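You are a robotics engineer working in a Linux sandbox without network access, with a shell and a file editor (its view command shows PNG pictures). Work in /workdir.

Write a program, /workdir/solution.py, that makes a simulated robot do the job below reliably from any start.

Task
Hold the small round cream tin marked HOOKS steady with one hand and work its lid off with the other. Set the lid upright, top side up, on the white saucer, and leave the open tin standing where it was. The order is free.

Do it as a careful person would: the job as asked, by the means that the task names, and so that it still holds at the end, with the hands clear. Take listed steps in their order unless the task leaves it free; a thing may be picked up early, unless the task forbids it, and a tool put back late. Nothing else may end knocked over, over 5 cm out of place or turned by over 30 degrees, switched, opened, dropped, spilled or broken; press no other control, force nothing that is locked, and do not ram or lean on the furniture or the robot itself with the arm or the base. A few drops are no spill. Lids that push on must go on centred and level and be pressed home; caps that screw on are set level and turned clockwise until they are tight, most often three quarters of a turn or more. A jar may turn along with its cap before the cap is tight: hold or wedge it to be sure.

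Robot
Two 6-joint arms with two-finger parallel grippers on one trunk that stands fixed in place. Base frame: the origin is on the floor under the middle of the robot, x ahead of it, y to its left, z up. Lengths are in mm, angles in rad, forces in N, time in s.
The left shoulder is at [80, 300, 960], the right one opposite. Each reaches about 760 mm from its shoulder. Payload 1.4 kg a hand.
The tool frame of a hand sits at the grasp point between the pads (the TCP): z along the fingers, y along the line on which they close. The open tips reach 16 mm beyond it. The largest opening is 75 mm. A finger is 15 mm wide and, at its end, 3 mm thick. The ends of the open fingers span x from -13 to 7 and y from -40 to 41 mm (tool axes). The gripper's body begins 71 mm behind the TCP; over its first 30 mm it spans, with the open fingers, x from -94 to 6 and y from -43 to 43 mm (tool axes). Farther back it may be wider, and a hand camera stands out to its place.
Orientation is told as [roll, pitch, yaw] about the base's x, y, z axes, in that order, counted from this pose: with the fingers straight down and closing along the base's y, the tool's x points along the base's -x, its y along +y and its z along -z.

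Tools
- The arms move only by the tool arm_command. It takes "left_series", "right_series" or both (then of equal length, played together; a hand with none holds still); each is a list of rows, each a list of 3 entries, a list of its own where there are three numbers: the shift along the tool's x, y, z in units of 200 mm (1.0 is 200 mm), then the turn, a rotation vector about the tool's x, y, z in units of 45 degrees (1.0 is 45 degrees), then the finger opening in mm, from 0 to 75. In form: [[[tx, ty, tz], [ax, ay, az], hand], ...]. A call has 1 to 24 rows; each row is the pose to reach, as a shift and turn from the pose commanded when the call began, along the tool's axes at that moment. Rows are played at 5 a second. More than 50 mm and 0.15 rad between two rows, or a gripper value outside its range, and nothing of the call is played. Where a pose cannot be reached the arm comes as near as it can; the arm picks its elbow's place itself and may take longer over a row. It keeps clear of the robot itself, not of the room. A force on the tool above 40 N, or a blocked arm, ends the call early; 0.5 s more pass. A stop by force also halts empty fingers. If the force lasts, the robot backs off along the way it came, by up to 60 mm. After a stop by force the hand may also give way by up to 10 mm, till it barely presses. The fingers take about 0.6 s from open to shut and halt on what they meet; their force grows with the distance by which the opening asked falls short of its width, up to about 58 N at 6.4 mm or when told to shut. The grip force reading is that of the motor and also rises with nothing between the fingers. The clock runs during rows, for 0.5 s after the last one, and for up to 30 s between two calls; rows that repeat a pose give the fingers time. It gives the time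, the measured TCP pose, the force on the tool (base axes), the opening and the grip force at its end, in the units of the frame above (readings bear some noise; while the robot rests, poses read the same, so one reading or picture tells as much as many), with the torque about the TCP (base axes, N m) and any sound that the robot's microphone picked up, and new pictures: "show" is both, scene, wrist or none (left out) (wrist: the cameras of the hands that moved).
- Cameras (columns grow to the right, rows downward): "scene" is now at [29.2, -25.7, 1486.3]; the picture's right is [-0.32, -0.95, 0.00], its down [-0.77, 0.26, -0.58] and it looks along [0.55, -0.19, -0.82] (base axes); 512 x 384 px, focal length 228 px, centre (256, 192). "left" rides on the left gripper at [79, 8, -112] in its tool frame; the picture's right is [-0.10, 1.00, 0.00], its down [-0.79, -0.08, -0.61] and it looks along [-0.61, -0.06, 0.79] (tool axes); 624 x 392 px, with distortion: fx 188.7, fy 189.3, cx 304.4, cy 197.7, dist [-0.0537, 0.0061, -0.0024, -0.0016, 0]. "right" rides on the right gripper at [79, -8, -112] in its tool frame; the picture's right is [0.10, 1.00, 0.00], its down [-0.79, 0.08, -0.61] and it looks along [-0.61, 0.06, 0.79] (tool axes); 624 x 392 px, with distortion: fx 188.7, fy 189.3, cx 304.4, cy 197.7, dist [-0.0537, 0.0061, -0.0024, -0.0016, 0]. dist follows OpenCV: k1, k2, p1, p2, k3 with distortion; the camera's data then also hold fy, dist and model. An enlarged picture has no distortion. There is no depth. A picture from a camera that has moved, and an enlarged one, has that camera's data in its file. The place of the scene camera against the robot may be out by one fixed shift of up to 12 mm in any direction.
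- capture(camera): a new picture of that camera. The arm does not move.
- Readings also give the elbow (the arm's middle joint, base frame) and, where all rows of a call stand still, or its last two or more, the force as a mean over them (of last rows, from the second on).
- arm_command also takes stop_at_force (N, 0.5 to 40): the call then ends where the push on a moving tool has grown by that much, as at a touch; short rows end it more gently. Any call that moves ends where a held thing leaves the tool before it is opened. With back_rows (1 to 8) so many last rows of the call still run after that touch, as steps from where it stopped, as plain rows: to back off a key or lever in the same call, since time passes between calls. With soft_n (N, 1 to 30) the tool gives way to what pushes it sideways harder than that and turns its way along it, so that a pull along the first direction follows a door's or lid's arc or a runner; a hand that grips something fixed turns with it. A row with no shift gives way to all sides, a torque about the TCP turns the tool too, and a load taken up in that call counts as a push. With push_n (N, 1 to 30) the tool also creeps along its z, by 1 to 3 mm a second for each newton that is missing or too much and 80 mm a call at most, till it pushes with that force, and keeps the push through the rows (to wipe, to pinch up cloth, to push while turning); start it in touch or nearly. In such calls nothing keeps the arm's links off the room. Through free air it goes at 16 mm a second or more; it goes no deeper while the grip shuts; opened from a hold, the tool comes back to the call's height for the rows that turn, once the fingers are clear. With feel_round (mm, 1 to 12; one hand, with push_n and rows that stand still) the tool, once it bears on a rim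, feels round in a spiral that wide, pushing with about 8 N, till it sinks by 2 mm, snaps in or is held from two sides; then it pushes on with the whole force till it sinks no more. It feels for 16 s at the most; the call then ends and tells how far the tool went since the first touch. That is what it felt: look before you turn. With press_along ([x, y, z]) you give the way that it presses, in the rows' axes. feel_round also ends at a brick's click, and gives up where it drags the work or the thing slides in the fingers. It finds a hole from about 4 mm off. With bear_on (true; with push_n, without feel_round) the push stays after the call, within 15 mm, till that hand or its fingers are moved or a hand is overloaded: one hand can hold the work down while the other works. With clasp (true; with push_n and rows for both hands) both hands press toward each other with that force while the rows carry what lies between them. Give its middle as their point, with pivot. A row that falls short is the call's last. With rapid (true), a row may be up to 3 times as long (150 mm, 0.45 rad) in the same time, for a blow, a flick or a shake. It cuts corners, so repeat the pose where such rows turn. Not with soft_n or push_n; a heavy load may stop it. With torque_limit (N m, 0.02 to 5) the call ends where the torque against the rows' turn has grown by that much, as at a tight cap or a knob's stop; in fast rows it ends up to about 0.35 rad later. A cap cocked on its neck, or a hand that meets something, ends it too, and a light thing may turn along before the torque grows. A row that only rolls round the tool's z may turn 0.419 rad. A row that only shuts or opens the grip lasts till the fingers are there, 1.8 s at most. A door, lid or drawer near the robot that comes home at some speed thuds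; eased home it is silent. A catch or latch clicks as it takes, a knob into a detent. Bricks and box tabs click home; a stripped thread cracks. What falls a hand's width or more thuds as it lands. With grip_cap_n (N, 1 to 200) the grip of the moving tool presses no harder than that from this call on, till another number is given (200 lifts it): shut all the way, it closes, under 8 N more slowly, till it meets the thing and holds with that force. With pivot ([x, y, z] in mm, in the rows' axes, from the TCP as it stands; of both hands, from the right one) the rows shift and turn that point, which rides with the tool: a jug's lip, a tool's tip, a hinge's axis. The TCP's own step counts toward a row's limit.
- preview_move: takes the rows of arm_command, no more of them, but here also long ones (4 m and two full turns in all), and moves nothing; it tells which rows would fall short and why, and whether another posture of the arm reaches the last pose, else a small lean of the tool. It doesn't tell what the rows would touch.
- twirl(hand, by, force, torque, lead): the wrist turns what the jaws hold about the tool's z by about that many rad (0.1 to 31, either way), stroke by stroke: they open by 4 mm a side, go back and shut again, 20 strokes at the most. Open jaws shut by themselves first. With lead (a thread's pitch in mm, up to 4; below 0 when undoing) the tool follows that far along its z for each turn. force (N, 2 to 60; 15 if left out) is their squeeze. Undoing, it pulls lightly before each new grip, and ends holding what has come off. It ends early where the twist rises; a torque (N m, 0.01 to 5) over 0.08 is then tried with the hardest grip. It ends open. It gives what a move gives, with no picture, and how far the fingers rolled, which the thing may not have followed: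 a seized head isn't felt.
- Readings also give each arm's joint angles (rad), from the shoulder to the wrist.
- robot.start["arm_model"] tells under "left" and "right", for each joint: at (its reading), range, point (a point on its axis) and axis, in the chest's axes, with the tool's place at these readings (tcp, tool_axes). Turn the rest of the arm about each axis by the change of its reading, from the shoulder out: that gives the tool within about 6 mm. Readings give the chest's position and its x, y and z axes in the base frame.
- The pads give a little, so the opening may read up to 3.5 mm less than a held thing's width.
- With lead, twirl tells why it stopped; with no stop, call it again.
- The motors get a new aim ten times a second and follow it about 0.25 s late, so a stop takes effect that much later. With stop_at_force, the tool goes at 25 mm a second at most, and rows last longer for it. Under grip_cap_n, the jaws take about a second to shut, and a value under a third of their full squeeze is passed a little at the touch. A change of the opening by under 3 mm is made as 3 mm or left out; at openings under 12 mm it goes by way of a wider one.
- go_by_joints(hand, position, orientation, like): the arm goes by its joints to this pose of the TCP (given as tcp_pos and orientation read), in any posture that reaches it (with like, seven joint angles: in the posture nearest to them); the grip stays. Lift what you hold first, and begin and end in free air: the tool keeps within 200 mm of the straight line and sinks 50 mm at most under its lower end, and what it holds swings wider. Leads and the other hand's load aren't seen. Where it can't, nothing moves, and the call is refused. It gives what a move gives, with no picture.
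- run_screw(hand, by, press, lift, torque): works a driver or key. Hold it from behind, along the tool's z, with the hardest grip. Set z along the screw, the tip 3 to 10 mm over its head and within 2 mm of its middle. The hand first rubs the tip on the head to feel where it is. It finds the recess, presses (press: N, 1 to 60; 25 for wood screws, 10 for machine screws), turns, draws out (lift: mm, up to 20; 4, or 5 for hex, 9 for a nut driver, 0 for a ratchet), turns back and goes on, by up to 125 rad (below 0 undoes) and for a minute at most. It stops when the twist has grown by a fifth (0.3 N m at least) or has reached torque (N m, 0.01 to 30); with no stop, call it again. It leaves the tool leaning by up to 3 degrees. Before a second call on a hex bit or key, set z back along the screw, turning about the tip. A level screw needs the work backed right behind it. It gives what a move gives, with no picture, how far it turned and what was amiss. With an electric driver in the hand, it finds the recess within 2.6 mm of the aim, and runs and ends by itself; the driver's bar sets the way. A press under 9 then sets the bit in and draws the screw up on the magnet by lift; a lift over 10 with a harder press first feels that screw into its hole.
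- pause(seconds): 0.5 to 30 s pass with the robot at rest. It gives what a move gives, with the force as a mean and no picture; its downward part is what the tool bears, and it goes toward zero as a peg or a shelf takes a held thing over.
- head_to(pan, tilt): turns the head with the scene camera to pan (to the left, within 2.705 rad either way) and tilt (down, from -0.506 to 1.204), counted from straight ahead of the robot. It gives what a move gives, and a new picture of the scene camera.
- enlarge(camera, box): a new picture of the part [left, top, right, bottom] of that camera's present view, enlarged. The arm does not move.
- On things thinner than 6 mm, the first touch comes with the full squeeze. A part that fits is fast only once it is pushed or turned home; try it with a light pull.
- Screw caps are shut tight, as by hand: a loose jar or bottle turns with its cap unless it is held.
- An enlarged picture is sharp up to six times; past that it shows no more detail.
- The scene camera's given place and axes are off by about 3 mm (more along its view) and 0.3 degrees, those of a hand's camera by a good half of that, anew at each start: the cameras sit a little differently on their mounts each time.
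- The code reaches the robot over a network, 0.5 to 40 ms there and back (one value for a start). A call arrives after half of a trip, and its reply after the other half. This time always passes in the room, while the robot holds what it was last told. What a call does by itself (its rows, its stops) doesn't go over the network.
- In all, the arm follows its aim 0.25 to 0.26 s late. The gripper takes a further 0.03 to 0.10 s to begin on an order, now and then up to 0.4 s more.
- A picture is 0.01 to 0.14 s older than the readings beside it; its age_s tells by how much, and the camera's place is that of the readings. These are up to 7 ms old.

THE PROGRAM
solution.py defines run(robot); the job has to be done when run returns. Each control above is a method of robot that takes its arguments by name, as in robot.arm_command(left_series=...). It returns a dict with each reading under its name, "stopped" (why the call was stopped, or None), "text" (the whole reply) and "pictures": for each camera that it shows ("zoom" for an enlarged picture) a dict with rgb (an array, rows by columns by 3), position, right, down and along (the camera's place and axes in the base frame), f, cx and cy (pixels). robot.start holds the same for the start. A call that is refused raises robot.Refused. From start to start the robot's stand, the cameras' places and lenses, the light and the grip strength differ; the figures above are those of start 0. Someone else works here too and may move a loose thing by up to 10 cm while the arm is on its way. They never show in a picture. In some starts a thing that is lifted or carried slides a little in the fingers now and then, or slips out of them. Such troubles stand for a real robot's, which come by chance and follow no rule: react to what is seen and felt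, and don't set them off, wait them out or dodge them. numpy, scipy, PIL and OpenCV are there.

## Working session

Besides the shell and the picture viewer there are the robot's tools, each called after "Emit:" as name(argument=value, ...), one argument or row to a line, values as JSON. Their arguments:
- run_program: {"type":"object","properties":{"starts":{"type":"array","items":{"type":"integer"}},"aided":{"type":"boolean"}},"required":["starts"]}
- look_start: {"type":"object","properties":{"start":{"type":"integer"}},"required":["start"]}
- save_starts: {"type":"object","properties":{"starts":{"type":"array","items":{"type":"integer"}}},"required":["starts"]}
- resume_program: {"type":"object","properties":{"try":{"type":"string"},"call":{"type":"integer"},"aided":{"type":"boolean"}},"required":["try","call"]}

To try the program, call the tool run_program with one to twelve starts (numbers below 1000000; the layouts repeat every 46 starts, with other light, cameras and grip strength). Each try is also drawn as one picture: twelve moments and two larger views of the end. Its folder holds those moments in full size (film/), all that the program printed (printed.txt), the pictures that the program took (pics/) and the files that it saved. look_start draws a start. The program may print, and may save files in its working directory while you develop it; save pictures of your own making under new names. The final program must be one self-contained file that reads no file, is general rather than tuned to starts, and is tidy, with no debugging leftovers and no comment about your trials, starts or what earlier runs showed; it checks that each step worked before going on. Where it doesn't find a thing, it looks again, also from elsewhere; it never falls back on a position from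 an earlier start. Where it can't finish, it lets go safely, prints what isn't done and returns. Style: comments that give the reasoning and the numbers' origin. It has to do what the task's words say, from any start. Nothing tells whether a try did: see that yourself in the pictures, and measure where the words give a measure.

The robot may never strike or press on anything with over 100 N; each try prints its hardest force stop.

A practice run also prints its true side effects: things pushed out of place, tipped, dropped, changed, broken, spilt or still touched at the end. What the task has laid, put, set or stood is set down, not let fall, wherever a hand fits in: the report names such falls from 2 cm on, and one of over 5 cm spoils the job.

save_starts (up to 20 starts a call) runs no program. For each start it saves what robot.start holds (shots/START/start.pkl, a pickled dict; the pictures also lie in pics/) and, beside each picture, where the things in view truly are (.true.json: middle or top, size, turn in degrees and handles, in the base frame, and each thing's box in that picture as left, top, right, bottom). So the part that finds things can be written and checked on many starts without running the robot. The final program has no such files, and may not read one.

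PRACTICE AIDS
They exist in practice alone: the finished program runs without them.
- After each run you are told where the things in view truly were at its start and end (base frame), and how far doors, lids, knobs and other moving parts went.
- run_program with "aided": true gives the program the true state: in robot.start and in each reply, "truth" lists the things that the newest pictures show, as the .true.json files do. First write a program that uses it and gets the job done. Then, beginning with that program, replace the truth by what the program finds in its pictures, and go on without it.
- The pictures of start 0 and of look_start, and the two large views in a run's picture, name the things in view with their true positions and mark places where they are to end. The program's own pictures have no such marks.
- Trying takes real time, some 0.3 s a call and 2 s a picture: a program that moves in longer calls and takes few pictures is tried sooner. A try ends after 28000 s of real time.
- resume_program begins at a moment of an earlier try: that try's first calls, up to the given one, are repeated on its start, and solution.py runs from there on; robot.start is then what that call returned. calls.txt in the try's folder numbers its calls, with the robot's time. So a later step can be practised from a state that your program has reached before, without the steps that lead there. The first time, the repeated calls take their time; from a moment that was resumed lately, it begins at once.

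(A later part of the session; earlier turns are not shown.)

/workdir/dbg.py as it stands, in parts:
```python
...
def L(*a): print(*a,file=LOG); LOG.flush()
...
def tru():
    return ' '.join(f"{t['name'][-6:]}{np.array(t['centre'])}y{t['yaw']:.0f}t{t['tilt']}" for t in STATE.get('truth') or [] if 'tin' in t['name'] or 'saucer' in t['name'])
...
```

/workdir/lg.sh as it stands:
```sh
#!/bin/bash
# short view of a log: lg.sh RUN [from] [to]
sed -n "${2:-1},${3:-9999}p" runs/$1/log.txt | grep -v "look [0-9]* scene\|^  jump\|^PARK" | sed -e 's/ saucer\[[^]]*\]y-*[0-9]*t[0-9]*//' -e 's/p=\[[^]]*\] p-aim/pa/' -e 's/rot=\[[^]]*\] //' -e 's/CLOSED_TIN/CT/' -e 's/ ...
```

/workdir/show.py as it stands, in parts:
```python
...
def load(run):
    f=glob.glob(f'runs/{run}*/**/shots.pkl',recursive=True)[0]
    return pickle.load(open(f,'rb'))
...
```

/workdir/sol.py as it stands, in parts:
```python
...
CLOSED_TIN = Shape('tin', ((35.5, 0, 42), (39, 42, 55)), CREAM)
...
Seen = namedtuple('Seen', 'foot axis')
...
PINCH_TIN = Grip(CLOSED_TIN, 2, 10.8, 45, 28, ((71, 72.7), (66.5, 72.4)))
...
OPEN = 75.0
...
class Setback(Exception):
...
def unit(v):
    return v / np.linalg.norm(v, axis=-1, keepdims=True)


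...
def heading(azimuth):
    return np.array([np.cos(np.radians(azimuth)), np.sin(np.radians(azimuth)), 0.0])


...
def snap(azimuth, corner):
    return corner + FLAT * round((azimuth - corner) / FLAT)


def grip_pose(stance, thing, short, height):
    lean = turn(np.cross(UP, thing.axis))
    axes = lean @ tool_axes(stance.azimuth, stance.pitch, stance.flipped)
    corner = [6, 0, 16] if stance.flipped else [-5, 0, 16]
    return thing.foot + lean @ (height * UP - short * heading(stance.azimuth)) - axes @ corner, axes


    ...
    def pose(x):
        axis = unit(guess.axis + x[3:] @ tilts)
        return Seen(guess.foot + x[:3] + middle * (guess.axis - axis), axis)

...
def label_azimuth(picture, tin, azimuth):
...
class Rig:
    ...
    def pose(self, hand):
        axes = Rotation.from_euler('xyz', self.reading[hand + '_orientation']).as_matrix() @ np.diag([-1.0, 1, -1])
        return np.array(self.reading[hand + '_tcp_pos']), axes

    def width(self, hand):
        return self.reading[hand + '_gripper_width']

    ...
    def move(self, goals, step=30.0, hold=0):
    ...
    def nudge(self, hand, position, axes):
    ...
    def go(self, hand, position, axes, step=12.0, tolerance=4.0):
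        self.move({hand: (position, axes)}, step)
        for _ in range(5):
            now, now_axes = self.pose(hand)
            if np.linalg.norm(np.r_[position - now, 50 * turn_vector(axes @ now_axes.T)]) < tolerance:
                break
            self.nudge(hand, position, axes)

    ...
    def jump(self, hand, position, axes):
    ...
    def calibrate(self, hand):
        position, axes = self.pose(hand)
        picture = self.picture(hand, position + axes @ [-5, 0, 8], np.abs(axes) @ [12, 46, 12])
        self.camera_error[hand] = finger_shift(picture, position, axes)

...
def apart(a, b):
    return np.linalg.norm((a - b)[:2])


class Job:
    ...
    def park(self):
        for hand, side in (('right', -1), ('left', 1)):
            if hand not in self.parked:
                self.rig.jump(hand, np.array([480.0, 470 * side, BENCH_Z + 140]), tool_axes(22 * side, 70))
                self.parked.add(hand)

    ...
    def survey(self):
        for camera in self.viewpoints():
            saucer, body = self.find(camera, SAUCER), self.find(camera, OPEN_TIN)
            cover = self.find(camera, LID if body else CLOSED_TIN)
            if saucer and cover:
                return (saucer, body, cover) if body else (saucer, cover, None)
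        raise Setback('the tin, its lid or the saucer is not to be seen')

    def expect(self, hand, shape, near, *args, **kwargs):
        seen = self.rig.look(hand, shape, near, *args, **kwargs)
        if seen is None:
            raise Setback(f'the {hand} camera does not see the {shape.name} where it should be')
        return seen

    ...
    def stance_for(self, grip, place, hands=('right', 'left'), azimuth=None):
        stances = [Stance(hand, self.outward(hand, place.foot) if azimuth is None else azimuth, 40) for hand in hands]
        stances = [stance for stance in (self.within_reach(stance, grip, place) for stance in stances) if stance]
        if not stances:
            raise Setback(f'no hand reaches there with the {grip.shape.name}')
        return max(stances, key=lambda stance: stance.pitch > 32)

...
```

```bash
cd /workdir && for s in 1 15; do echo == $s; W=200 ./lg.sh 025_start$s | grep -n "label\|CLOSE\|SQ\|held\|xx\|TAKE\|jaws" | cut -c1-150 | head -40; done; diff <(sed -n '/def squeeze/,/def take/p' sol_v3.py) <(sed -n '/def squeeze/,/def take/p' sol.py); grep -n "^PINCH\|^PULL_LID\|^Grip" sol_v3.py
```

```text
== 1
4:TAKE 12 6.6 [(18, 40)]
8: label 1.655736341320143 17.755736341320148
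15: CLOSE az=27.4 p=40 short=8.6
16: jaws 32 r pa=[0.1 0.2 6.4] F=[-7.8 -1.3 0.1] w=73.8 g=26.6
17: jaws 33 r pa=[0.3 0.4 6.6] F=[-7.2 -1.9 0.7] w=73.6 g=53.6
18: SQ right CT True 73.6
20: held right az=27 s=8.4 side=-0.6 h=45.5 th=40.1 roll=-0.0 w=73.6
35: jaws 47 r pa=[ 0.1 -0.3 1. ] F=[-1. -1.1 -0.2] w=75.0 g=0.1
38:TAKE 58 47.1 [(-91, 50)]
49: CLOSE az=-91.0 p=50 short=-1.7
50: jaws 83 l pa=[-1.9 1.8 2.5] F=[-4.1 0.8 1.2] w=65.8 g=32.3
51: jaws 84 l pa=[-2. 1.6 2.6] F=[-5.1 2.3 0.1] w=65.4 g=53.0
52: SQ left CT True 65.4
54: held left az=-91 s=-1.5 side=-0.6 h=16.0 th=50.3 roll=-0.2 w=65.4
55:TAKE 85 67.7 [(69, 40)]
59: label 15.399999999999999 69
67: CLOSE az=66.8 p=40 short=8.2
68: jaws 107 r pa=[-6.2 -7.9 -1.1] F=[-1. -2.7 1.5] w=74.0 g=24.6
69: jaws 108 r pa=[-6.1 -7.7 -1. ] F=[ 0. -2.8 1.7] w=73.6 g=53.3
70: SQ right CT True 73.6
72: held right az=67 s=8.2 side=-0.9 h=43.7 th=40.6 roll=0.3 w=73.6
101: jaws 133 r pa=[ 0.1 -0.7 0.7] F=[-1.1 -0.8 0.2] w=75.0 g=0.0
103: jaws 137 l pa=[0. 0.7 0. ] F=[ 0.8 -0.3 0. ] w=75.0 g=0.0
105:TAKE 150 123.3 [(33, 40)]
107: xx take the right camera does not see the lid where it should be
108: xx take the right camera does not see the lid where it should be
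109: xx move_lid the right camera does not see the lid where it should be
112: jaws 155 r pa=[-0.2 -0.1 -0.4] F=[-0.5 0.1 0.1] w=75.0 g=0.0
114:TAKE 166 137.1 [(33, 40)]
116: xx take the right camera does not see the lid where it should be
117: xx take the right camera does not see the lid where it should be
118: xx move_lid the right camera does not see the lid where it should be
121: jaws 171 r pa=[ 0.2 -0.3 -0.2] F=[0.8 0. 1.3] w=75.0 g=0.1
123:TAKE 182 150.8 [(43, 40)]
134: CLOSE az=43.3 p=40 short=-5.9
135: jaws 203 r pa=[-0.3 0.6 4.2] F=[-1.3 -0.5 0.6] w=65.2 g=32.0
136: SQ right OPEN_TIN True 65.2
138: held right az=43 s=-5.9 side=-1.3 h=41.5 th=40.1 roll=0.1 w=65.2
153: jaws 218 r pa=[-0.2 0.1 -0.4] F=[ 0. 0.4 -0.7] w=75.0 g=0.0
== 15
4:TAKE 12 6.5 [(25, 37)]
8: label -2.2718293242881487 25.328170675711853
14: CLOSE az=23.4 p=37 short=9.3
15: jaws 29 r pa=[-0.8 0.1 3.4] F=[-2.5 -1. 0.7] w=72.9 g=9.8
16: jaws 30 r pa=[-0.9 0.2 3.4] F=[-2.2 -0.8 -0.1] w=72.4 g=29.9
17: SQ right CT True 72.4
19: held right az=23 s=11.2 side=0.2 h=48.1 th=36.6 roll=0.1 w=72.4
37: jaws 47 r pa=[0.1 0.2 0.9] F=[0.3 0.1 0.6] w=75.1 g=0.1
40:TAKE 58 46.8 [(-91, 50)]
51: CLOSE az=-91.0 p=50 short=-1.2
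52: jaws 82 l pa=[2.6 1.2 5.9] F=[1.6 0.9 1. ] w=65.3 g=19.6
53: jaws 83 l pa=[2.5 1. 5.9] F=[2.5 1.7 1.6] w=65.2 g=48.4
54: SQ left CT True 65.2
56: held left az=-91 s=-1.5 side=-1.3 h=16.7 th=49.7 roll=-0.1 w=65.2
57:TAKE 84 67.7 [(69, 40)]
61: label 15.899999999999999 69
69: CLOSE az=67.3 p=40 short=8.7
70: jaws 106 r pa=[ -4.2 -12.3 0.1] F=[-3.9 -4.9 0.9] w=74.3 g=21.2
71: jaws 107 r pa=[ -4.1 -12.2 0.1] F=[-3.5 -4.7 2.5] w=74.0 g=48.8
72: SQ right CT True 74.0
74: held right az=67 s=8.7 side=0.2 h=43.5 th=40.8 roll=0.4 w=74.0
102: jaws 131 r pa=[ 0.9 -0.8 1.3] F=[ 2.3 -0.4 0. ] w=75.1 g=0.0
104: jaws 135 l pa=[0.4 0.4 0. ] F=[ 0.1 0.8 -0.1] w=75.1 g=0.0
106:TAKE 148 122.5 [(43, 37)]
117: CLOSE az=43.3 p=37 short=-6.3
118: jaws 170 r pa=[-0.2 2.7 6.6] F=[-1.5 -0.2 2. ] w=65.3 g=24.5
119: SQ right OPEN_TIN True 65.3
121: held right az=43 s=-6.3 side=-0.5 h=41.1 th=37.5 roll=-0.1 w=65.3
137: jaws 186 r pa=[0.3 1. 0. ] F=[-1.4 -0.6 -0.4] w=75.1 g=0.0
27:Grip = namedtuple('Grip', 'shape short height closings')
29:PULL_LID = Grip(CLOSED_TIN, 5, 46, ((71, 72.9), (66.5, 72.4)))
```

```bash
cd /workdir && W=215 ./lg.sh 025_start2 | sed -n 163,200p | cut -c1-215; echo; W=200 ./lg.sh 025_start3 | sed -n 153,192p | grep -v " mv "
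```

```text
 look 240 right #68 CT [535.7 21.7 865.1] ax[ 1.6 -2.2] q=0.77 sc=0.64 s=8.9 side=-1.1 h=43.8 th=40.3 roll=0.5 w=75.0 | tin[539. 15. 886.]y-71t0 in lid[539. 15. 908.]y-71t0
 look 242 right #69 CT [536.8 23.5 865.1] ax[ 1.6 -2.2] q=0.75 sc=0.66 s=8.6 side=-1.0 h=43.9 th=40.4 roll=0.3 w=75.0 | tin[540. 17. 886.]y-71t0 in lid[540. 17. 908.]y-71t0
 CLOSE az=66.8 p=40 short=8.5
 jaws 243 r pa=[-5.7 -6.6 -1.4] F=[-6.5 -3.9 -0.4] w=73.0 g=23.4
 jaws 244 r pa=[-5.6 -6.6 -1.4] F=[-6.9 -3.7 -1.1] w=72.4 g=54.9
 SQ right CT True 72.4
 look 245 right #70 CT [537.9 24.7 864.7] ax[ 1.6 -2.2] q=0.76 sc=0.62 s=10.1 side=-1.2 h=44.0 th=40.5 roll=0.4 w=72.4 | tin[542. 19. 886.]y-70t0 in lid[542. 19. 908.]y-70t0
 held right az=67 s=10.1 side=-1.2 h=44.0 th=40.5 roll=0.4 w=72.4
PULL_LID 245 191.9 []
 mv 246 l pa=[ 3.9 2.3 11.3] F=[1.2 1.8 1.3] w=64.7 g=56.1 | r p=[528.9 -1.3 915.9] p-aim=[-4.9 -7.7 -7.2] rot=[-1. 1.7 -0.3] F=[-7.7 -4.1 -2. ] w=72.2 g=53.0
 mv 247 l pa=[ 4.3 1.2 17.5] F=[4.9 0.7 4.9] w=64.7 g=56.6 | r p=[528.7 -1.7 916.2] p-aim=[ -4.5 -9. -13.9] rot=[-1.6 1.7 -0.5] F=[-4.7 -3.3 -3.2] w=72.2 g=52.7
 mv 248 l pa=[ 3.7 -0.7 24.6] F=[4.1 1.6 4.8] w=64.7 g=56.7 | r p=[527.4 -3.1 917.4] p-aim=[ -5.4 -11.6 -19.7] rot=[-2.9 2. -0.9] F=[-4.4 -3.1 -3.7] w=71.7 g=51.2
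 mv 249 l pa=[ 3.7 -2.3 30.8] F=[-5.3 2.8 7. ] w=64.7 g=56.8 | r p=[527.7 -3.1 917.6] p-aim=[ -5.7 -13.9 -26.5] rot=[-4.1 2.3 -1.1] F=[-7.6 -4.1 -5.3] w=71.7 g=51.5
 !! 250 195.8 None ['heard: pop']
 mv 250 l pa=[ 4.8 -3.5 36.8] F=[-6.1 3.6 6.7] w=64.7 g=56.0 | r p=[529. -1.8 925.5] p-aim=[ -4.8 -15. -25.6] rot=[-3.7 3.2 -1.4] F=[ 0.4 -2.2 -2.9] w=71.5 g=50.1
 mv 251 l pa=[-0.4 0.3 0.3] F=[-9.8 1.6 -1.3] w=64.7 g=56.4 | r p=[529.1 -1.7 931.1] p-aim=[ 0.9 -1.5 -9.6] rot=[-0.2 0.6 -0.3] F=[6.1 2.4 0.2] w=71.5 g=49.7
CARRY_TO 251 197.1 [(67, 40)]
 go 253 199.5 n=2 err=[ 0.1 -0.3 1.8] [ 0.2 -0.3 0. ] r pa=[ 1.3 2.1 -7.5] F=[ 2.4 0.7 -0.6] w=71.5 g=50.1
LAY_LID 253 199.5 []
CARRY_TO 253 199.5 [(5, 40)]
 go 254 203.2 n=1 err=[ 2.1 -2.4 1.3] [ 0. -0.1 -0.5] r pa=[-2.1 2.4 -1.3] F=[-5.1 -0.4 -0.7] w=69.7 g=35.4
 look 255 right #71 SAUCER [ 634. -247.4 866. ] ax[ 1.6 -2.2] q=0.00 sc=0.54 NONE | tin[541. 18. 886.]y-70t1 in lid[ 636. -247. 908.]y-134t2
 look 257 right #72 SAUCER [ 674.4 -368.5 877.6] ax[ 1.6 -2.1] q=0.67 sc=0.57 s=42.0 side=-124.7 h=24.1 th=40.1 roll=0.0 w=69.7 | tin[541. 18. 886.]y-70t1 in lid[ 636. -247. 908.]y-134t2
CARRY_TO 257 203.2 [(-6, 40)]
 go 258 206.5 n=1 err=[ 0.8 -2. -3.2] [-0.1 0.1 -0.5] r pa=[-0.8 2. 3.2] F=[-10.5 1.3 -2.4] w=69.7 g=35.2
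 look 259 right #74 SAUCER [ 682.8 -367.7 880. ] ax[ 2.5 -2.1] q=0.62 sc=0.44 s=21.3 side=-2.9 h=40.0 th=39.1 roll=0.2 w=69.7 | tin[541. 18. 886.]y-70t1 in lid[ 678. -363. 922.]y-145t2
SET_DOWN 259 206.5 [(-6, 40)]
CARRY_TO 259 206.5 [(-6, 40)]
 go 260 208.1 n=1 err=[ 3.7 -0.4 -0.1] [-0.3 -0.3 -0.5] r pa=[-3.7 0.4 0.1] F=[-11.4 1. -1.6] w=69.7 g=34.8
LOWER 260 208.1 []
 mv 261 r pa=[-4.3 -0.2 -0.3] F=[-7.1 1.7 -0.7] w=69.7 g=34.8
 mv 262 r pa=[-2.4 -2.1 1.8] F=[ 5.9 -0.1 0.7] w=69.7 g=34.5
 mv 263 r pa=[ 0.2 -1.8 3.6] F=[2. 0.1 0.9] w=69.7 g=35.0
 mv 264 r pa=[ 0.4 -1.7 4.4] F=[ 0.1 -1.4 0.5] w=69.7 g=35.1
 mv 265 r pa=[-0. -1. 5.9] F=[ 0. -0.4 1.2] w=69.7 g=34.8
 mv 266 r pa=[-0.2 1.4 5.2] F=[ 5.3 -0.8 0.2] w=69.7 g=34.7
 mv 267 r pa=[0.1 0.7 6. ] F=[-2.3 0.9 1.8] w=69.7 g=35.1
 mv 268 r pa=[ 0.7 -0.4 6.6] F=[-1.1 0.2 2.9] w=69.7 g=35.0

 held right az=62 s=8.0 side=-0.6 h=43.2 th=40.8 roll=0.6 w=73.6
PULL_LID 226 176.3 []
 !! 230 179.3 None ['heard: pop']
CARRY_TO 232 181.5 [(62, 40)]
 go 234 183.9 n=2 err=[1.9 0.7 1. ] [-0.2 -0.4 0.1] r pa=[-0.9 -0.1 -6.3] F=[ 5. 2.7 -0.7] w=73.6 g=57.0
LAY_LID 234 183.9 []
CARRY_TO 234 183.9 [(8, 40)]
 go 236 187.4 n=2 err=[-0.3 -1.3 -0.5] [-0. 0.1 -0. ] r pa=[-2.9 3.9 2.9] F=[-6.2 -0.2 0.3] w=73.6 g=58.2
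 look 237 right #64 SAUCER [ 636.2 -196.5 850.2] ax[ 5.2 -0.3] q=0.88 sc=0.56 s=9.3 side=14.7 h=44.9 th=40.1 roll=-0.2 w=73.6 | tin[538. 19. 886.]y-102t0 in lid[ 636. -209. 912.]y-154t2
CARRY_TO 237 187.4 [(10, 40)]
 go 238 188.6 n=1 err=[1. 1.5 0.4] [ 0.2 -0.4 0.3] r pa=[-1. -1.5 -0.4] F=[4.1 0.3 0.2] w=73.6 g=57.6
 look 239 right #65 SAUCER [ 636.9 -193.5 849.8] ax[ 4.6 -0.5] q=0.83 sc=0.59 s=13.4 side=2.9 h=38.9 th=41.0 roll=-0.2 w=73.6 | tin[538. 19. 886.]y-102t0 in lid[ 631. -199. 905.]y-153t2
SET_DOWN 239 188.6 [(10, 40)]
CARRY_TO 239 188.6 [(10, 40)]
 go 241 190.9 n=2 err=[0.4 0.8 1.4] [-0.1 -0.2 -0. ] r pa=[-0.9 -2.3 4.1] F=[-3.9 -1.2 0.9] w=73.6 g=57.5
LOWER 241 190.9 []
RELEASE 244 193.0 []
 jaws 246 r pa=[ 0.7 -0.4 0.9] F=[-2.2 0.8 -0.9] w=75.1 g=0.1
RELEASE 248 198.4 []
 jaws 250 l pa=[ 0.1 0. -0.4] F=[ 3.9 -0.2 1.5] w=75.1 g=0.1
MOVE_LID 263 210.1 []
TAKE 263 210.1 [(33, 40)]
 look 266 right #69 LID [560.2 25.9 875.6] ax[ 3.5 -0.9] q=0.84 sc=0.46 s=104.3 side=1.4 h=67.7 th=37.8 roll=-2.7 w=75.1 | tin[538. 19. 886.]y-102t0 in lid[476. -22. 963.]y-129t4
 go 267 216.3 n=1 err=[ 2.2 1.2 -0.7] [ 0.5 0.1 -0. ] r pa=[-2.2 -1.2 0.7] F=[-3.2 -1.1 -0.7] w=75.1 g=0.1
 look 268 right #70 LID [558. 24.2 879.2] ax[5.7 1.3] q=0.62 sc=0.47 s=60.3 side=0.0 h=31.4 th=37.2 roll=0.2 w=75.1 | tin[538. 19. 886.]y-102t0 in lid[511. 1. 931.]y-130t1
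 go 269 217.7 n=1 err=[ 1.3 1.3 -2.2] [-0.3 0.3 -0. ] r pa=[-1.3 -1.3 2.2] F=[-9.1 -5.9 -2.5] w=75.1 g=0.0
 look 270 right #71 LID [554. 21.6 886.7] ax[5.7 1.3] q=0.00 sc=0.34 NONE | tin[538. 19. 886.]y-103t0 in lid[537. 18. 913.]y-129t7
 xx take the right camera does not see the lid where it should be
 xx take the right camera does not see the lid where it should be
 xx move_lid the right camera does not see the lid where it should be
LET_GO 270 217.7 []
```

```bash
cd /workdir && cat expD.py | tail -70; for s in 0 1 2; do python3 -c "
import json,glob
f=glob.glob('shots/$s/pics/*scene*.true.json')[0]
d=json.load(open(f))
d=d if isinstance(d,list) else d.get('things',d)
for t in d:
    if 'tin' in t['name']: print(t)
"; done
```

```text
def TT():
    t=[t for t in STATE['truth'] if t['name']=='tin'][0]; return np.array(t['centre'][:2]),t['yaw']
def G(rig,h,thing):
    p,R=rig.pose(h); t=p+R@([6,0,16] if R[2,0]>0 else [-5,0,16]); f,a=thing; u=unit(R[:,2]-a*(R[:,2]@a))
    return np.array([(f-t)@u,(f-t)@np.cross(a,u),(t-f)@a])
def exp(self):
    rig=self.rig; self.park(); rig.calibrate('right'); h='right'; saucer,thing,_=self.survey(); REC=[]
    rng=np.random.default_rng(int(abs(rig.camera_error[h][0])*1e6))
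    base=self.stance_for([thing],CARRY_TIN,['right'],pitches=[37,34]); rig.jump(h,*grip_pose(base,thing,93,110)); thing=self.expect(h,CLOSED_TIN,thing,(45,45,30),.1)
    rig.go(h,*grip_pose(base,thing,68,76)); thing=self.expect(h,CLOSED_TIN,thing,lean=.1); home=thing.foot-70*heading(base.azimuth); near=False
    try:
     for k in range(14):
      try:
        H=[46,49,52][k%3]
        st_=base._replace(azimuth=base.azimuth+rng.uniform(-11.25,11.25)*(k>0),pitch=40 if near else base.pitch)
        rig.go(h,*grip_pose(st_,thing,28,H+4),tolerance=3); thing=self.expect(h,CLOSED_TIN,thing); p0,y0=TT(); tr=[]; u=heading(st_.azimuth)
        for s in (22,16):
            rig.nudge(h,*grip_pose(st_,thing,s,H+1))
        t0=thing=self.expect(h,CLOSED_TIN,thing)
        for s in (12,9,6.5,4,2):
            rig.nudge(h,*grip_pose(st_,t0,s,H))
            if s<=9:
                thing=self.expect(h,CLOSED_TIN,thing); g=G(rig,h,thing); mv=(thing.foot-t0.foot)@u; tr.append((*g,mv,np.linalg.norm(TT()[0]-p0)))
                if mv>2.5: break
        y1=TT()[1]; out=[]; shot=len(SHOTS)-1; pose=rig.pose(h); p1=TT()[0]
        rig.set_jaws(h,71); out.append((rig.width(h),rig.reading[h+'_grasp_force']))
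        if rig.width(h)>71.8:
            rig.set_jaws(h,66.5); out.append((rig.width(h),rig.reading[h+'_grasp_force']))
            rig.set_jaws(h,66.5); out.append((rig.width(h),rig.reading[h+'_grasp_force']))
        thing=self.expect(h,CLOSED_TIN,thing,(28,28,6))
        REC.append(dict(az=st_.azimuth,H=H,tr=tr,out=out,shot=shot,pose=pose,yaw=y1,yaw2=TT()[1],s=G(rig,h,thing),slid=np.linalg.norm(TT()[0]-p1),pitch=st_.pitch,cal=rig.camera_error[h]))
        L('RES',f"ph {(st_.azimuth-y1)%22.5:4.1f} H{H}",' '.join('%.1f/%.1f/%.0f m%.1f/%.0f'%t for t in tr),out,f"s={G(rig,h,thing)[0]:.1f} dyaw {y1-y0:.0f} {TT()[1]-y1:.0f}")
        if rig.gripping(h) and len(out)>1 and apart(home,thing.foot)>15:
            p,R=rig.pose(h); rig.go(h,p+(home-thing.foot)*[1,1,0],R,8); near=True; thing=self.expect(h,CLOSED_TIN,Seen(thing.foot+rig.pose(h)[0]-p,thing.axis),(20,20,12),.05)
            rig.move({h:rig.pose(h)})
        rig.set_jaws(h,OPEN)
        rig.go(h,*grip_pose(st_,thing,28,H+4))
      except Setback as e:
        L('RES setback',e); rig.set_jaws(h,OPEN); thing=self.expect(h,CLOSED_TIN,thing,(60,60,10))
    finally: pickle.dump(REC,open('rec.pkl','wb')); print(len(REC))
Job.run=exp
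{'name': 'tin', 'centre': [670.0, 0.0, 886.0], 'size': [71.0, 71.0, 51.0], 'yaw': -90.0, 'tilt': 0, 'foot_top_z': [860.0, 911.0], 'box': [183, 150, 204, 164]}
{'name': 'tin lid', 'centre': [670.0, 0.0, 908.0], 'size': [78.0, 78.0, 13.0], 'yaw': -90.0, 'tilt': 0, 'foot_top_z': [902.0, 915.0], 'box': [180, 138, 203, 156]}
{'name': 'tin', 'centre': [670.0, -100.0, 886.0], 'size': [71.0, 71.0, 51.0], 'yaw': -90.0, 'tilt': 0, 'foot_top_z': [860.0, 911.0], 'box': [312, 160, 332, 173]}
{'name': 'tin lid', 'centre': [670.0, -100.0, 908.0], 'size': [78.0, 78.0, 13.0], 'yaw': -90.0, 'tilt': 0, 'foot_top_z': [902.0, 915.0], 'box': [314, 148, 336, 166]}
{'name': 'tin', 'centre': [670.0, -50.0, 886.0], 'size': [71.0, 71.0, 51.0], 'yaw': -90.0, 'tilt': 0, 'foot_top_z': [860.0, 911.0], 'box': [235, 221, 251, 230]}
{'name': 'tin lid', 'centre': [670.0, -50.0, 908.0], 'size': [78.0, 78.0, 13.0], 'yaw': -90.0, 'tilt': 0, 'foot_top_z': [902.0, 915.0], 'box': [234, 210, 252, 224]}
```

```bash
cd /workdir && cat > expE.py <<'EOF'

def TT():
    t=[t for t in STATE['truth'] if t['name']=='tin'][0]; return np.array(t['centre'][:2]),t['yaw']
def G(rig,h,thing):
    p,R=rig.pose(h); t=p+R@([6,0,16] if R[2,0]>0 else [-5,0,16]); f,a=thing; u=unit(R[:,2]-a*(R[:,2]@a))
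    return np.array([(f-t)@u,(f-t)@np.cross(a,u),(t-f)@a])
def jaws(rig,h,w,cap=200,rows=4):
    rig.opening[h]=w
    rig.reading=r=rig.robot.arm_command(**{h+'_series':[[[0,0,0],[0,0,0],w]]*rows},grip_cap_n=cap)
    if r['stopped']:
        rig.aim[h]=rig.pose(h)
    return (rig.width(h),r[h+'_grasp_force'],'S' if r['stopped'] else '')
def exp(self):
    rig=self.rig; self.park(); rig.calibrate('right'); h='right'; saucer,thing,_=self.survey(); REC=[]
    rng=np.random.default_rng(int(abs(rig.camera_error[h][0])*1e6))
    base=self.stance_for(PINCH_TIN,thing,['right']); rig.jump(h,*grip_pose(base,thing,82,107)); thing=self.expect(h,CLOSED_TIN,thing,(45,45,30),.1)
    rig.go(h,*grip_pose(base,thing,60,73)); thing=self.expect(h,CLOSED_TIN,thing,lean=.1); home=thing.foot-110*heading(base.azimuth); near=False
    try:
     for k in range(30):
      try:
        H=rng.choice([43,46,50]) if near else 45; S=rng.choice([10,12.5]); P=int(rng.choice([28,40,50])) if near else base.pitch; mode=rng.choice(['d','c']) if near else 'c'
        lab=label_azimuth(rig.last_picture,thing,base.azimuth)
        st_=base._replace(azimuth=snap(base.azimuth,lab),pitch=P)
        rig.go(h,*grip_pose(st_,thing,30,H+4),tolerance=3); thing=self.expect(h,CLOSED_TIN,thing); u=heading(st_.azimuth)
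        lab=label_azimuth(rig.last_picture,thing,st_.azimuth); st_=st_._replace(azimuth=snap(st_.azimuth,lab))
        for s in (S+12,S+6):
            rig.nudge(h,*grip_pose(st_,thing,s,H+.5))
        thing=self.expect(h,CLOSED_TIN,thing)
        for s in (S+2.5,S,S):
            rig.nudge(h,*grip_pose(st_,thing,s,H))
        thing=self.expect(h,CLOSED_TIN,thing); g0=G(rig,h,thing); p1,y1=TT(); z=rig.pose(h)[1][:,2]; phi=np.degrees(np.arctan2(z[1],z[0]))-snap(st_.azimuth,label_azimuth(rig.last_picture,thing,st_.azimuth) or lab)
        out=[]
        if mode=='d':
            out.append(jaws(rig,h,70)); out.append(jaws(rig,h,70))
            if rig.width(h)>70.5: out.append(jaws(rig,h,65))
        else:
            for cap in (6,15,30,200):
                out.append(jaws(rig,h,62,cap,7 if cap==6 else 4))
                if rig.width(h)<68.5 or not near and cap==15: break
        thing=self.expect(h,CLOSED_TIN,thing,(28,28,6)); g1=G(rig,h,thing)
        REC.append(dict(H=H,S=S,P=P,mode=mode,out=out,g0=g0,g1=g1,phi=phi,dyaw=TT()[1]-y1))
        L('RES',f"P{P} H{H} {mode} phi={phi:.1f} g0={g0} g1={g1} dyaw={TT()[1]-y1:.0f}",' '.join('%.1f/%.0f%s'%o for o in out))
        if rig.width(h)>68 and out[-1][1]>3 and apart(home,thing.foot)>15:
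            p,R=rig.pose(h); rig.go(h,p+(home-thing.foot)*[1,1,0],R,8); near=True; thing=self.expect(h,CLOSED_TIN,Seen(thing.foot+rig.pose(h)[0]-p,thing.axis),(20,20,12),.05)
            L('RES drag',G(rig,h,thing),rig.width(h),tru())
            rig.move({h:rig.pose(h)})
        jaws(rig,h,OPEN)
        rig.go(h,*grip_pose(st_,thing,32,H+4)); thing=self.expect(h,CLOSED_TIN,thing,(28,28,6))
      except Setback as e:
        L('RES setback',e); jaws(rig,h,OPEN); thing=self.expect(h,CLOSED_TIN,thing,(60,60,10))
    finally: pickle.dump(REC,open('rec.pkl','wb')); print(len(REC))
Job.run=exp
EOF
cat sol.py dbg.py expE.py > solution.py
```

```text
(no output)
```

Emit:
run_program(
  starts=[2,1],
  aided=true,
)

```text
start 2: the program ran to its end; ended at 472 s after 576 calls; force stops 0; side effects: none; picture: runs/026_start2/film.png
truly, at the start (base frame, mm): tin middle [670.0, -50.0, 886.0], turned -90.0 degrees; pink-rimmed saucer middle [630.0, -250.0, 868.0], turned -90.0 degrees; tin lid middle [670.0, -50.0, 908.0], turned -90.0 degrees; marker pen middle [780.0, -360.0, 869.0], turned -82.0 degrees; contents card middle [805.0, -220.0, 860.0], turned -90.0 degrees; rabbit figurine middle [809.0, 421.0, 910.0], turned 160.0 degrees; wrapped bundle middle [830.0, 300.0, 888.0], turned -80.0 degrees
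truly, at the end (base frame, mm): tin middle [575.0, -96.0, 886.0], turned -26.0 degrees; tin lid middle [575.0, -96.0, 908.0], turned -26.0 degrees; pink-rimmed saucer middle [630.0, -250.0, 868.0], turned -90.0 degrees; rubber stamp middle [790.0, -70.0, 898.0], turned -90.0 degrees; contents card middle [805.0, -220.0, 860.0], turned -90.0 degrees; ink pad middle [875.0, -80.0, 866.0], turned -90.0 degrees; rabbit figurine middle [809.0, 421.0, 910.0], turned 160.0 degrees; teacup middle [811.0, 531.0, 891.0], turned 110.0 degrees; marker pen middle [780.0, -360.0, 869.0], turned -82.0 degrees; small parcel middle [832.0, 110.0, 905.0], turned -90.0 degrees; teacup middle [819.0, 629.0, 891.0], turned -70.0 degrees; wrapped bundle middle [830.0, 300.0, 888.0], turned -80.0 degrees; packing tape roll middle [890.0, -370.0, 884.0], turned -90.0 degrees
truly, parts that move: parcel scale tare key slides from 0 (shut) to 3 (open) mm: -0 at the start, -0 to -0 on the way, -0 at the end; label dial turns from 0 (shut) to 180 (open) degrees: 0 at the start, 0 to 0 on the way, 0 at the end; label printer print key slides from 0 (shut) to 3 (open) mm: -0 at the start, -0 to -0 on the way, -0 at the end
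29

start 1: the program ran to its end; ended at 454 s after 565 calls; force stops 0; side effects: none; picture: runs/026_start1/film.png
truly, at the start (base frame, mm): tin middle [670.0, -100.0, 886.0], turned -90.0 degrees; pink-rimmed saucer middle [630.0, -300.0, 868.0], turned -90.0 degrees; tin lid middle [670.0, -100.0, 908.0], turned -90.0 degrees; marker pen middle [780.0, -410.0, 869.0], turned -82.0 degrees; contents card middle [805.0, -270.0, 860.0], turned -90.0 degrees; rabbit figurine middle [809.0, 371.0, 910.0], turned 160.0 degrees; rubber stamp middle [790.0, -120.0, 898.0], turned -90.0 degrees; wrapped bundle middle [830.0, 250.0, 888.0], turned -80.0 degrees
truly, at the end (base frame, mm): tin middle [576.0, -124.0, 886.0], turned -99.0 degrees; tin lid middle [576.0, -124.0, 908.0], turned -99.0 degrees; pink-rimmed saucer middle [630.0, -300.0, 868.0], turned -90.0 degrees; rubber stamp middle [790.0, -120.0, 898.0], turned -90.0 degrees; contents card middle [805.0, -270.0, 860.0], turned -90.0 degrees; ink pad middle [875.0, -130.0, 866.0], turned -90.0 degrees; teacup middle [811.0, 481.0, 891.0], turned 110.0 degrees; small parcel middle [832.0, 60.0, 905.0], turned -90.0 degrees; rabbit figurine middle [809.0, 371.0, 910.0], turned 160.0 degrees; teacup middle [819.0, 579.0, 891.0], turned -70.0 degrees; marker pen middle [780.0, -410.0, 869.0], turned -82.0 degrees; wrapped bundle middle [830.0, 250.0, 888.0], turned -80.0 degrees; parcel scale tare key middle [960.0, -10.0, 895.0], slid to -0.0 (shut 0.0, open 3.0)
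truly, parts that move: parcel scale tare key slides from 0 (shut) to 3 (open) mm: -0 at the start, -0 to -0 on the way, -0 at the end; label dial turns from 0 (shut) to 180 (open) degrees: 0 at the start, 0 to 0 on the way, 0 at the end
30
```

```bash
cd /workdir && for s in 2 1; do echo == $s; grep "^RES" runs/026_start$s/log.txt | sed -e 's/^RES //' -e 's/  */ /g' -e 's/ in lid.*//' | cut -c1-170; done
```

```text
== 2
P40 H45 c phi=3.9 g0=[10.6 -0.3 45. ] g1=[10.6 -0.3 44.9] dyaw=0 73.0/6 72.6/14
setback a move ended early (stopped in row 5 (right hand): the held thing left the tool; the commanded pose is now the measured one)
P40 H45 c phi=3.6 g0=[ 9.9 -0.2 45.2] g1=[10.6 -0.6 45.2] dyaw=-1 73.3/7 72.8/14
drag [11.1 -0.3 45.2] 72.6 tin[573. -92. 886.]y-94t0
P40 H43 c phi=2.6 g0=[12. -0.7 43.5] g1=[12.9 -0.6 43.2] dyaw=-2 72.6/4 71.9/12 71.5/26 70.8/55
P50 H50 d phi=4.0 g0=[10.6 -0.5 47.8] g1=[15.5 0. 48.1] dyaw=0 71.9/25 71.9/25 70.4/48
P40 H50 c phi=2.9 g0=[10.3 -0.4 49.2] g1=[11. -0.2 48.8] dyaw=-1 73.5/8 73.0/16 72.8/27 71.9/53
P50 H43 d phi=4.3 g0=[10.5 -0.5 42.7] g1=[17.6 -0.1 42.7] dyaw=-1 69.7/22S 69.7/22
P50 H50 c phi=3.9 g0=[10. -0.5 49. ] g1=[12.4 -0.1 48.7] dyaw=-2 74.1/6 73.7/15 73.7/28 71.7/55
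P50 H46 c phi=4.5 g0=[13.3 0.2 46.7] g1=[14.7 -0.6 46.5] dyaw=2 72.6/4 71.5/11 71.3/27 71.1/56
P50 H43 d phi=4.0 g0=[12.5 -0.2 43.6] g1=[15.2 -0.3 43.3] dyaw=1 71.5/13 71.5/14 70.8/55
P28 H43 d phi=2.1 g0=[12.7 -0.2 43.9] g1=[13.1 -0.8 43.8] dyaw=-1 71.5/24 71.5/24 70.8/54
drag [15.1 -0.8 45.3] 70.8 tin[574. -95. 886.]y-104t0
P50 H43 c phi=5.2 g0=[14. -1.3 42. ] g1=[19.2 -0.5 44.1] dyaw=1 72.6/4 72.2/15 71.9/28 70.8/52
P50 H43 c phi=5.0 g0=[13.2 0.1 43.2] g1=[14.8 -0.7 43.7] dyaw=2 72.8/4 72.2/14 71.3/27 70.8/56
P28 H43 d phi=1.9 g0=[13.4 -0.6 42.7] g1=[13.6 -0.5 42.5] dyaw=0 71.5/20 71.5/20 70.6/54
P50 H43 c phi=3.5 g0=[12.9 0.1 42.8] g1=[14.9 -0.2 42.6] dyaw=0 73.0/6 72.6/16 71.7/28 71.1/54
drag [15. -0.4 42.5] 70.8 tin[571. -94. 886.]y-105t0
P28 H50 c phi=2.1 g0=[13.3 -0.3 48. ] g1=[13.4 -0.6 48.1] dyaw=0 71.9/7 71.7/15 71.5/27 71.1/56
P40 H43 d phi=3.0 g0=[10.7 -0.3 39.7] g1=[14.4 -0. 38.2] dyaw=-1 72.2/30 72.2/31 69.3/58
P40 H46 d phi=4.0 g0=[10.5 -0.7 46. ] g1=[13.3 -0.6 46.1] dyaw=2 71.7/18 71.7/19 71.3/56
P40 H43 d phi=4.0 g0=[13.9 -0.5 42.1] g1=[15.2 -0.6 42. ] dyaw=0 71.5/16 71.5/15 70.0/54
P28 H43 c phi=2.7 g0=[13.9 0.6 41.5] g1=[15.4 -0.3 40.7] dyaw=-1 71.5/7 71.3/15 70.8/27 69.7/52
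drag [17.5 -0.5 40.2] 69.1 tin[570. -95. 886.]y-111t0
P28 H43 c phi=3.7 g0=[10.3 -0.3 42.9] g1=[10.7 -0.4 42.8] dyaw=1 73.7/4 73.3/15 73.0/27 72.6/55
P28 H43 d phi=2.7 g0=[13.2 0.2 42.8] g1=[13.1 -0.6 42.6] dyaw=-1 71.9/21 71.9/22 71.3/55
P28 H50 c phi=3.5 g0=[10.7 -0.5 49.9] g1=[10.3 -0.4 50.1] dyaw=0 74.1/6 73.7/15 73.7/28 73.3/57
P50 H43 d phi=3.1 g0=[11.5 -0.2 44.1] g1=[14.8 -0.1 44.2] dyaw=0 71.5/17 71.5/17 71.1/55
P50 H50 d phi=4.6 g0=[11.5 -0.5 50.5] g1=[11.4 0. 50.1] dyaw=0 73.3/35 73.3/36 73.0/56
P28 H43 c phi=1.6 g0=[ 9.7 -0.1 41.9] g1=[10.9 -0.6 41.8] dyaw=-1 73.3/7 72.6/13 72.4/27 71.7/54
drag [12.5 -0.7 43. ] 71.7 tin[574. -95. 886.]y-116t0
P28 H43 c phi=3.1 g0=[11.6 -0.3 43.5] g1=[11.4 -0.6 43.6] dyaw=0 73.3/8 73.0/16 72.6/28 72.4/56
P50 H50 d phi=6.8 g0=[11.3 -0.3 50.7] g1=[11.1 -0.5 50.9] dyaw=0 73.3/37 73.3/38 72.8/57
P50 H50 c phi=2.9 g0=[11. -0.2 49.9] g1=[12.7 -0.5 49.5] dyaw=2 73.7/9 73.7/9 73.0/26 72.2/52
setback the right camera does not see the tin where it should be
P28 H50 c phi=3.9 g0=[10.9 -0.7 49.8] g1=[10.9 -0.7 49.1] dyaw=-1 73.3/8 72.8/15 72.6/28 72.2/55
drag [11.8 -0.2 49.3] 71.9 tin[575. -96. 886.]y-26t0
== 1
P40 H45 c phi=-1.2 g0=[10.1 -0. 42.8] g1=[11.5 -0.2 39.3] dyaw=0 72.0/6 71.8/15
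drag [11.8 -0.1 39.5] 71.8 tin[ 571. -131. 886.]y-92t0
P28 H50 d phi=-0.7 g0=[12.1 -0.5 50.8] g1=[12.7 -0.2 49.6] dyaw=0 72.0/11 72.0/10 71.0/52
P28 H43 d phi=-1.7 g0=[11. -0.6 43.5] g1=[10.9 -0.4 43.5] dyaw=0 72.4/22 72.4/21 72.0/51
P28 H43 c phi=-0.9 g0=[13. 0.5 41.1] g1=[12.9 -0.3 41.2] dyaw=0 72.2/7 72.0/15 71.6/26 71.0/52
P50 H50 c phi=-4.1 g0=[10.7 -0.4 50.2] g1=[11.2 -0.3 50.2] dyaw=-1 74.0/5 73.6/15 73.6/26 72.8/52
P40 H43 c phi=-2.2 g0=[10. -0.4 42.8] g1=[10. 0. 42.9] dyaw=0 73.6/8 73.2/15 73.0/26 72.8/54
P40 H50 c phi=-2.5 g0=[13.9 0.4 48.6] g1=[14.5 -0.4 47.9] dyaw=0 71.4/6 71.0/15 70.8/26 70.4/54
P40 H46 c phi=-2.5 g0=[11.9 0.3 46.5] g1=[11.6 -0.2 46.4] dyaw=0 72.8/4 72.2/14 72.0/26 71.8/54
P28 H43 c phi=-0.2 g0=[ 9.6 -0.4 43. ] g1=[ 9.5 -0.3 42.9] dyaw=0 73.6/9 73.4/15 73.0/26 72.6/53
P28 H50 d phi=-2.2 g0=[11.6 -0.6 52.1] g1=[13.6 -0.4 52. ] dyaw=-4 72.0/16 72.0/16 71.0/52
P40 H46 d phi=-2.6 g0=[12.6 -1.1 46.7] g1=[12. -0.5 46.7] dyaw=0 72.0/16 72.0/15 71.6/54
drag [12.6 -0.1 46.6] 71.6 tin[ 570. -132. 886.]y-97t0
P40 H50 c phi=-1.4 g0=[11.8 -0.3 51.1] g1=[12.3 -0.2 49.4] dyaw=0 72.4/9 72.2/15 72.0/26 71.6/54
P28 H43 c phi=-1.5 g0=[10.1 -0.5 43.7] g1=[ 9.8 -0.2 43.5] dyaw=0 73.6/8 73.2/16 73.0/26 72.4/53
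P28 H46 c phi=-1.0 g0=[10.3 -0.3 44.2] g1=[10.2 0. 44.1] dyaw=0 73.4/8 73.0/15 72.8/26 72.4/52
P50 H46 d phi=-3.8 g0=[13. -1.2 46.5] g1=[13.7 0. 46.5] dyaw=-1 72.0/15 72.0/15 71.6/53
P40 H43 d phi=-2.9 g0=[11.3 -1. 44.8] g1=[11.2 -0.3 45. ] dyaw=-1 72.4/21 72.4/21 72.0/53
P28 H50 d phi=-0.8 g0=[13.2 -0.2 50. ] g1=[13.1 -0.1 49.9] dyaw=0 72.0/15 72.0/16 71.2/52
P40 H46 c phi=-3.1 g0=[12.4 -1. 45.6] g1=[12.6 -0.2 45.4] dyaw=0 72.2/7 72.0/15 71.6/26 71.4/53
P50 H46 c phi=-2.1 g0=[12.6 -0.3 46.2] g1=[12.5 -0.3 46.2] dyaw=-1 73.0/6 72.6/14 72.4/26 72.0/53
P50 H43 d phi=-3.4 g0=[10.6 -0.2 42.8] g1=[11.3 -0.3 42.7] dyaw=-2 73.2/29 73.2/28 72.8/52
P40 H50 c phi=-2.8 g0=[12.6 -0.3 51.2] g1=[14.5 -0.1 51.4] dyaw=-3 73.4/8 72.8/14 71.2/26 70.8/52
P28 H43 d phi=-2.8 g0=[11. 0.3 43. ] g1=[10.7 0.3 43.1] dyaw=1 72.8/22 72.8/22 72.2/52
drag [12. -0. 43.8] 72.2 tin[ 568. -129. 886.]y-100t0
P28 H46 c phi=-0.6 g0=[10.7 -0.2 46.1] g1=[10.3 0.1 46. ] dyaw=0 74.0/6 73.6/14 73.6/26 73.0/54
P28 H46 c phi=-2.7 g0=[ 9.8 0. 45.4] g1=[ 9.7 0.2 45.5] dyaw=1 74.0/6 73.6/15 73.4/26 73.0/53
P40 H46 d phi=-2.5 g0=[10.3 -0. 45.7] g1=[10. -0.5 45.7] dyaw=0 73.0/26 73.0/27 72.8/54
P50 H46 d phi=-3.0 g0=[10.8 0. 48. ] g1=[11.3 -0.4 48. ] dyaw=-1 73.0/22 73.0/22 73.0/55
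P50 H50 d phi=-2.5 g0=[12.8 -0.1 49.5] g1=[12.9 -0.1 49.4] dyaw=0 72.4/16 72.2/16 72.0/52
P50 H50 d phi=-3.3 g0=[11.2 -0.5 50.3] g1=[11.9 -0. 49.7] dyaw=-2 72.8/21 72.8/21 72.2/53
P40 H43 c phi=-3.0 g0=[ 9. -0.4 44.7] g1=[ 9.2 -0.4 44.7] dyaw=-1 74.2/6 74.0/14 73.6/26 73.2/53
P40 H43 c phi=-2.2 g0=[12.3 -0.8 42.7] g1=[12.3 0. 42.4] dyaw=-1 72.2/6 72.0/15 71.8/26 71.4/53
```

```bash
cd /workdir && grep -n "scene\|RELEASE\|MOVE_LID\|RETURN" runs/025_start1/log.txt | sed -n 7,40p | cut -c1-210; echo;  grep -n "scene\|RELEASE\|MOVE_LID\|RETURN" runs/025_start3/log.txt | sed -n 12,30p | cut -c1-210
```

```text
49:  look 58 scene #12 CLOSED_TIN [533.7  14.4 862.3] ax[-0.1  0.1] q=0.85 sc=0.75  | tin[533.  17. 886.]y-76t0 saucer[ 630. -300.  868.]y-90t0
115:RELEASE 131 106.0 []
117:RELEASE 135 111.5 []
122:  look 146 scene #33 SAUCER [ 618.5 -297.5  876.6] ax[-0.4  0.3] q=0.85 sc=0.89  | tin[534.  18. 886.]y-75t0 in lid[ 618. -294.  876.]y-142t3 saucer[ 630. -300.  868.]y-90t0
123:  look 148 scene #34 OPEN_TIN [533.3  15.5 864.2] ax[0.4 0. ] q=0.93 sc=0.84  | tin[534.  18. 886.]y-75t0 in lid[ 618. -294.  876.]y-142t3 saucer[ 630. -300.  868.]y-90t0
124:  look 150 scene #35 LID [578.6  16.9 806.5] ax[-0.  0.] q=0.80 sc=0.55  | tin[534.  18. 886.]y-75t0 in lid[ 618. -294.  876.]y-142t3 saucer[ 630. -300.  868.]y-90t0
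125:MOVE_LID 150 123.3 []
133:RELEASE 153 127.8 []
137:  look 162 scene #37 SAUCER [ 618.7 -297.6  876.4] ax[-0.4  0.3] q=0.85 sc=0.89  | tin[534.  18. 886.]y-75t0 in lid[ 618. -294.  876.]y-142t3 saucer[ 630. -300.  868.]y-90t0
138:  look 164 scene #38 OPEN_TIN [533.5  15.5 864. ] ax[0.4 0.1] q=0.95 sc=0.84  | tin[534.  18. 886.]y-75t0 in lid[ 618. -294.  876.]y-142t3 saucer[ 630. -300.  868.]y-90t0
139:  look 166 scene #39 LID [579.4  16.9 805. ] ax[0.  0.1] q=0.75 sc=0.55  | tin[534.  18. 886.]y-75t0 in lid[ 618. -294.  876.]y-142t3 saucer[ 630. -300.  868.]y-90t0
140:MOVE_LID 166 137.1 []
148:RELEASE 169 141.5 []
152:  look 178 scene #41 SAUCER [ 618.5 -297.6  876.5] ax[-0.4  0.3] q=0.83 sc=0.89  | tin[534.  18. 886.]y-75t0 in lid[ 618. -294.  876.]y-142t3 saucer[ 630. -300.  868.]y-90t0
153:  look 180 scene #42 OPEN_TIN [533.4  15.5 864.1] ax[0.3 0.1] q=0.95 sc=0.83  | tin[534.  18. 886.]y-75t0 in lid[ 618. -294.  876.]y-142t3 saucer[ 630. -300.  868.]y-90t0
154:  look 182 scene #43 LID [ 622.8 -299.7  868.8] ax[0.3 0. ] q=0.69 sc=0.56  | tin[534.  18. 886.]y-75t0 in lid[ 618. -294.  876.]y-142t3 saucer[ 630. -300.  868.]y-90t0
155:RETURN_TIN 182 150.8 []
186:RELEASE 216 179.9 []
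191:  look 226 scene #54 SAUCER [ 618.5 -297.4  876.7] ax[-0.4  0.4] q=0.81 sc=0.89  | tin[674. -98. 886.]y-90t0 in lid[ 618. -294.  876.]y-142t3 saucer[ 630. -300.  868.]y-90t0
192:  look 228 scene #55 OPEN_TIN [ 673.6 -101.   864. ] ax[0.3 0. ] q=0.94 sc=0.83  | tin[674. -98. 886.]y-90t0 in lid[ 618. -294.  876.]y-142t3 saucer[ 630. -300.  868.]y-90t0
193:  look 230 scene #56 LID [ 624.3 -300.3  867.4] ax[0.2 0.1] q=0.68 sc=0.56  | tin[674. -98. 886.]y-90t0 in lid[ 618. -294.  876.]y-142t3 saucer[ 630. -300.  868.]y-90t0

199:RELEASE 244 193.0 []
201:RELEASE 248 198.4 []
206:  look 259 scene #66 SAUCER [ 641.6 -213.3  858.9] ax[ 0.1 -0.1] q=0.40 sc=0.85  | tin[538.  19. 886.]y-102t0 in lid[ 492. -483.  992.]y177t27 saucer[ 630. -200.  868.]y-90t0
207:  look 261 scene #67 OPEN_TIN [537.6  11.6 867.9] ax[0.2 0. ] q=0.99 sc=0.80  | tin[538.  19. 886.]y-102t0 in lid[ 492. -483.  992.]y177t27 saucer[ 630. -200.  868.]y-90t0
208:  look 263 scene #68 LID [584.4  12.6 808.5] ax[0. 0.] q=0.64 sc=0.52  | tin[538.  19. 886.]y-102t0 in lid[ 492. -483.  992.]y177t27 saucer[ 630. -200.  868.]y-90t0
209:MOVE_LID 263 210.1 []
221:RELEASE 270 217.7 []
225:  look 279 scene #72 SAUCER [ 622.1 -205.3  877.2] ax[0.1 0. ] q=0.83 sc=0.84  | tin[538.  19. 886.]y-103t0 saucer[ 630. -200.  868.]y-90t0
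226:  look 280 scene OPEN_TIN [ 726.3 -255.3  880. ] sc=0.26 NONE | tin[538.  19. 886.]y-103t0 saucer[ 630. -200.  868.]y-90t0
227:  look 282 scene #73 CLOSED_TIN [530.7  11.3 877.9] ax[-0.1 -0.5] q=0.51 sc=0.67  | tin[538.  19. 886.]y-103t0 saucer[ 630. -200.  868.]y-90t0
290:RELEASE 350 281.3 []
292:RELEASE 354 286.9 []
297:  look 365 scene #94 SAUCER [ 617.5 -203.5  880.7] ax[-0.5  0.3] q=0.88 sc=0.84  | tin[543.  17. 886.]y-104t0 in lid[ 635. -197.  875.]y-180t1 saucer[ 630. -200.  868.]y-90t0
298:  look 367 scene #95 OPEN_TIN [542.4   9.6 867.9] ax[0.2 0. ] q=0.98 sc=0.82  | tin[543.  17. 886.]y-104t0 in lid[ 635. -197.  875.]y-180t1 saucer[ 630. -200.  868.]y-90t0
299:  look 369 scene #96 LID [ 633.3 -205.   877.4] ax[-0.2 -0.1] q=0.93 sc=0.59  | tin[543.  17. 886.]y-104t0 in lid[ 635. -197.  875.]y-180t1 saucer[ 630. -200.  868.]y-90t0
300:RETURN_TIN 369 298.8 []
334:RELEASE 403 327.6 []
339:  look 413 scene #107 SAUCER [ 617.2 -203.4  881. ] ax[-0.5  0.3] q=0.92 sc=0.84  | tin[675.   6. 886.]y-131t0 saucer[ 630. -200.  868.]y-90t0 in lid[ 635. -197.  875.]y-180t1
340:  look 415 scene #108 OPEN_TIN [674.7  -1.1 868.5] ax[0.2 0. ] q=0.98 sc=0.84  | tin[675.   6. 886.]y-131t0 saucer[ 630. -200.  868.]y-90t0 in lid[ 635. -197.  875.]y-180t1
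```

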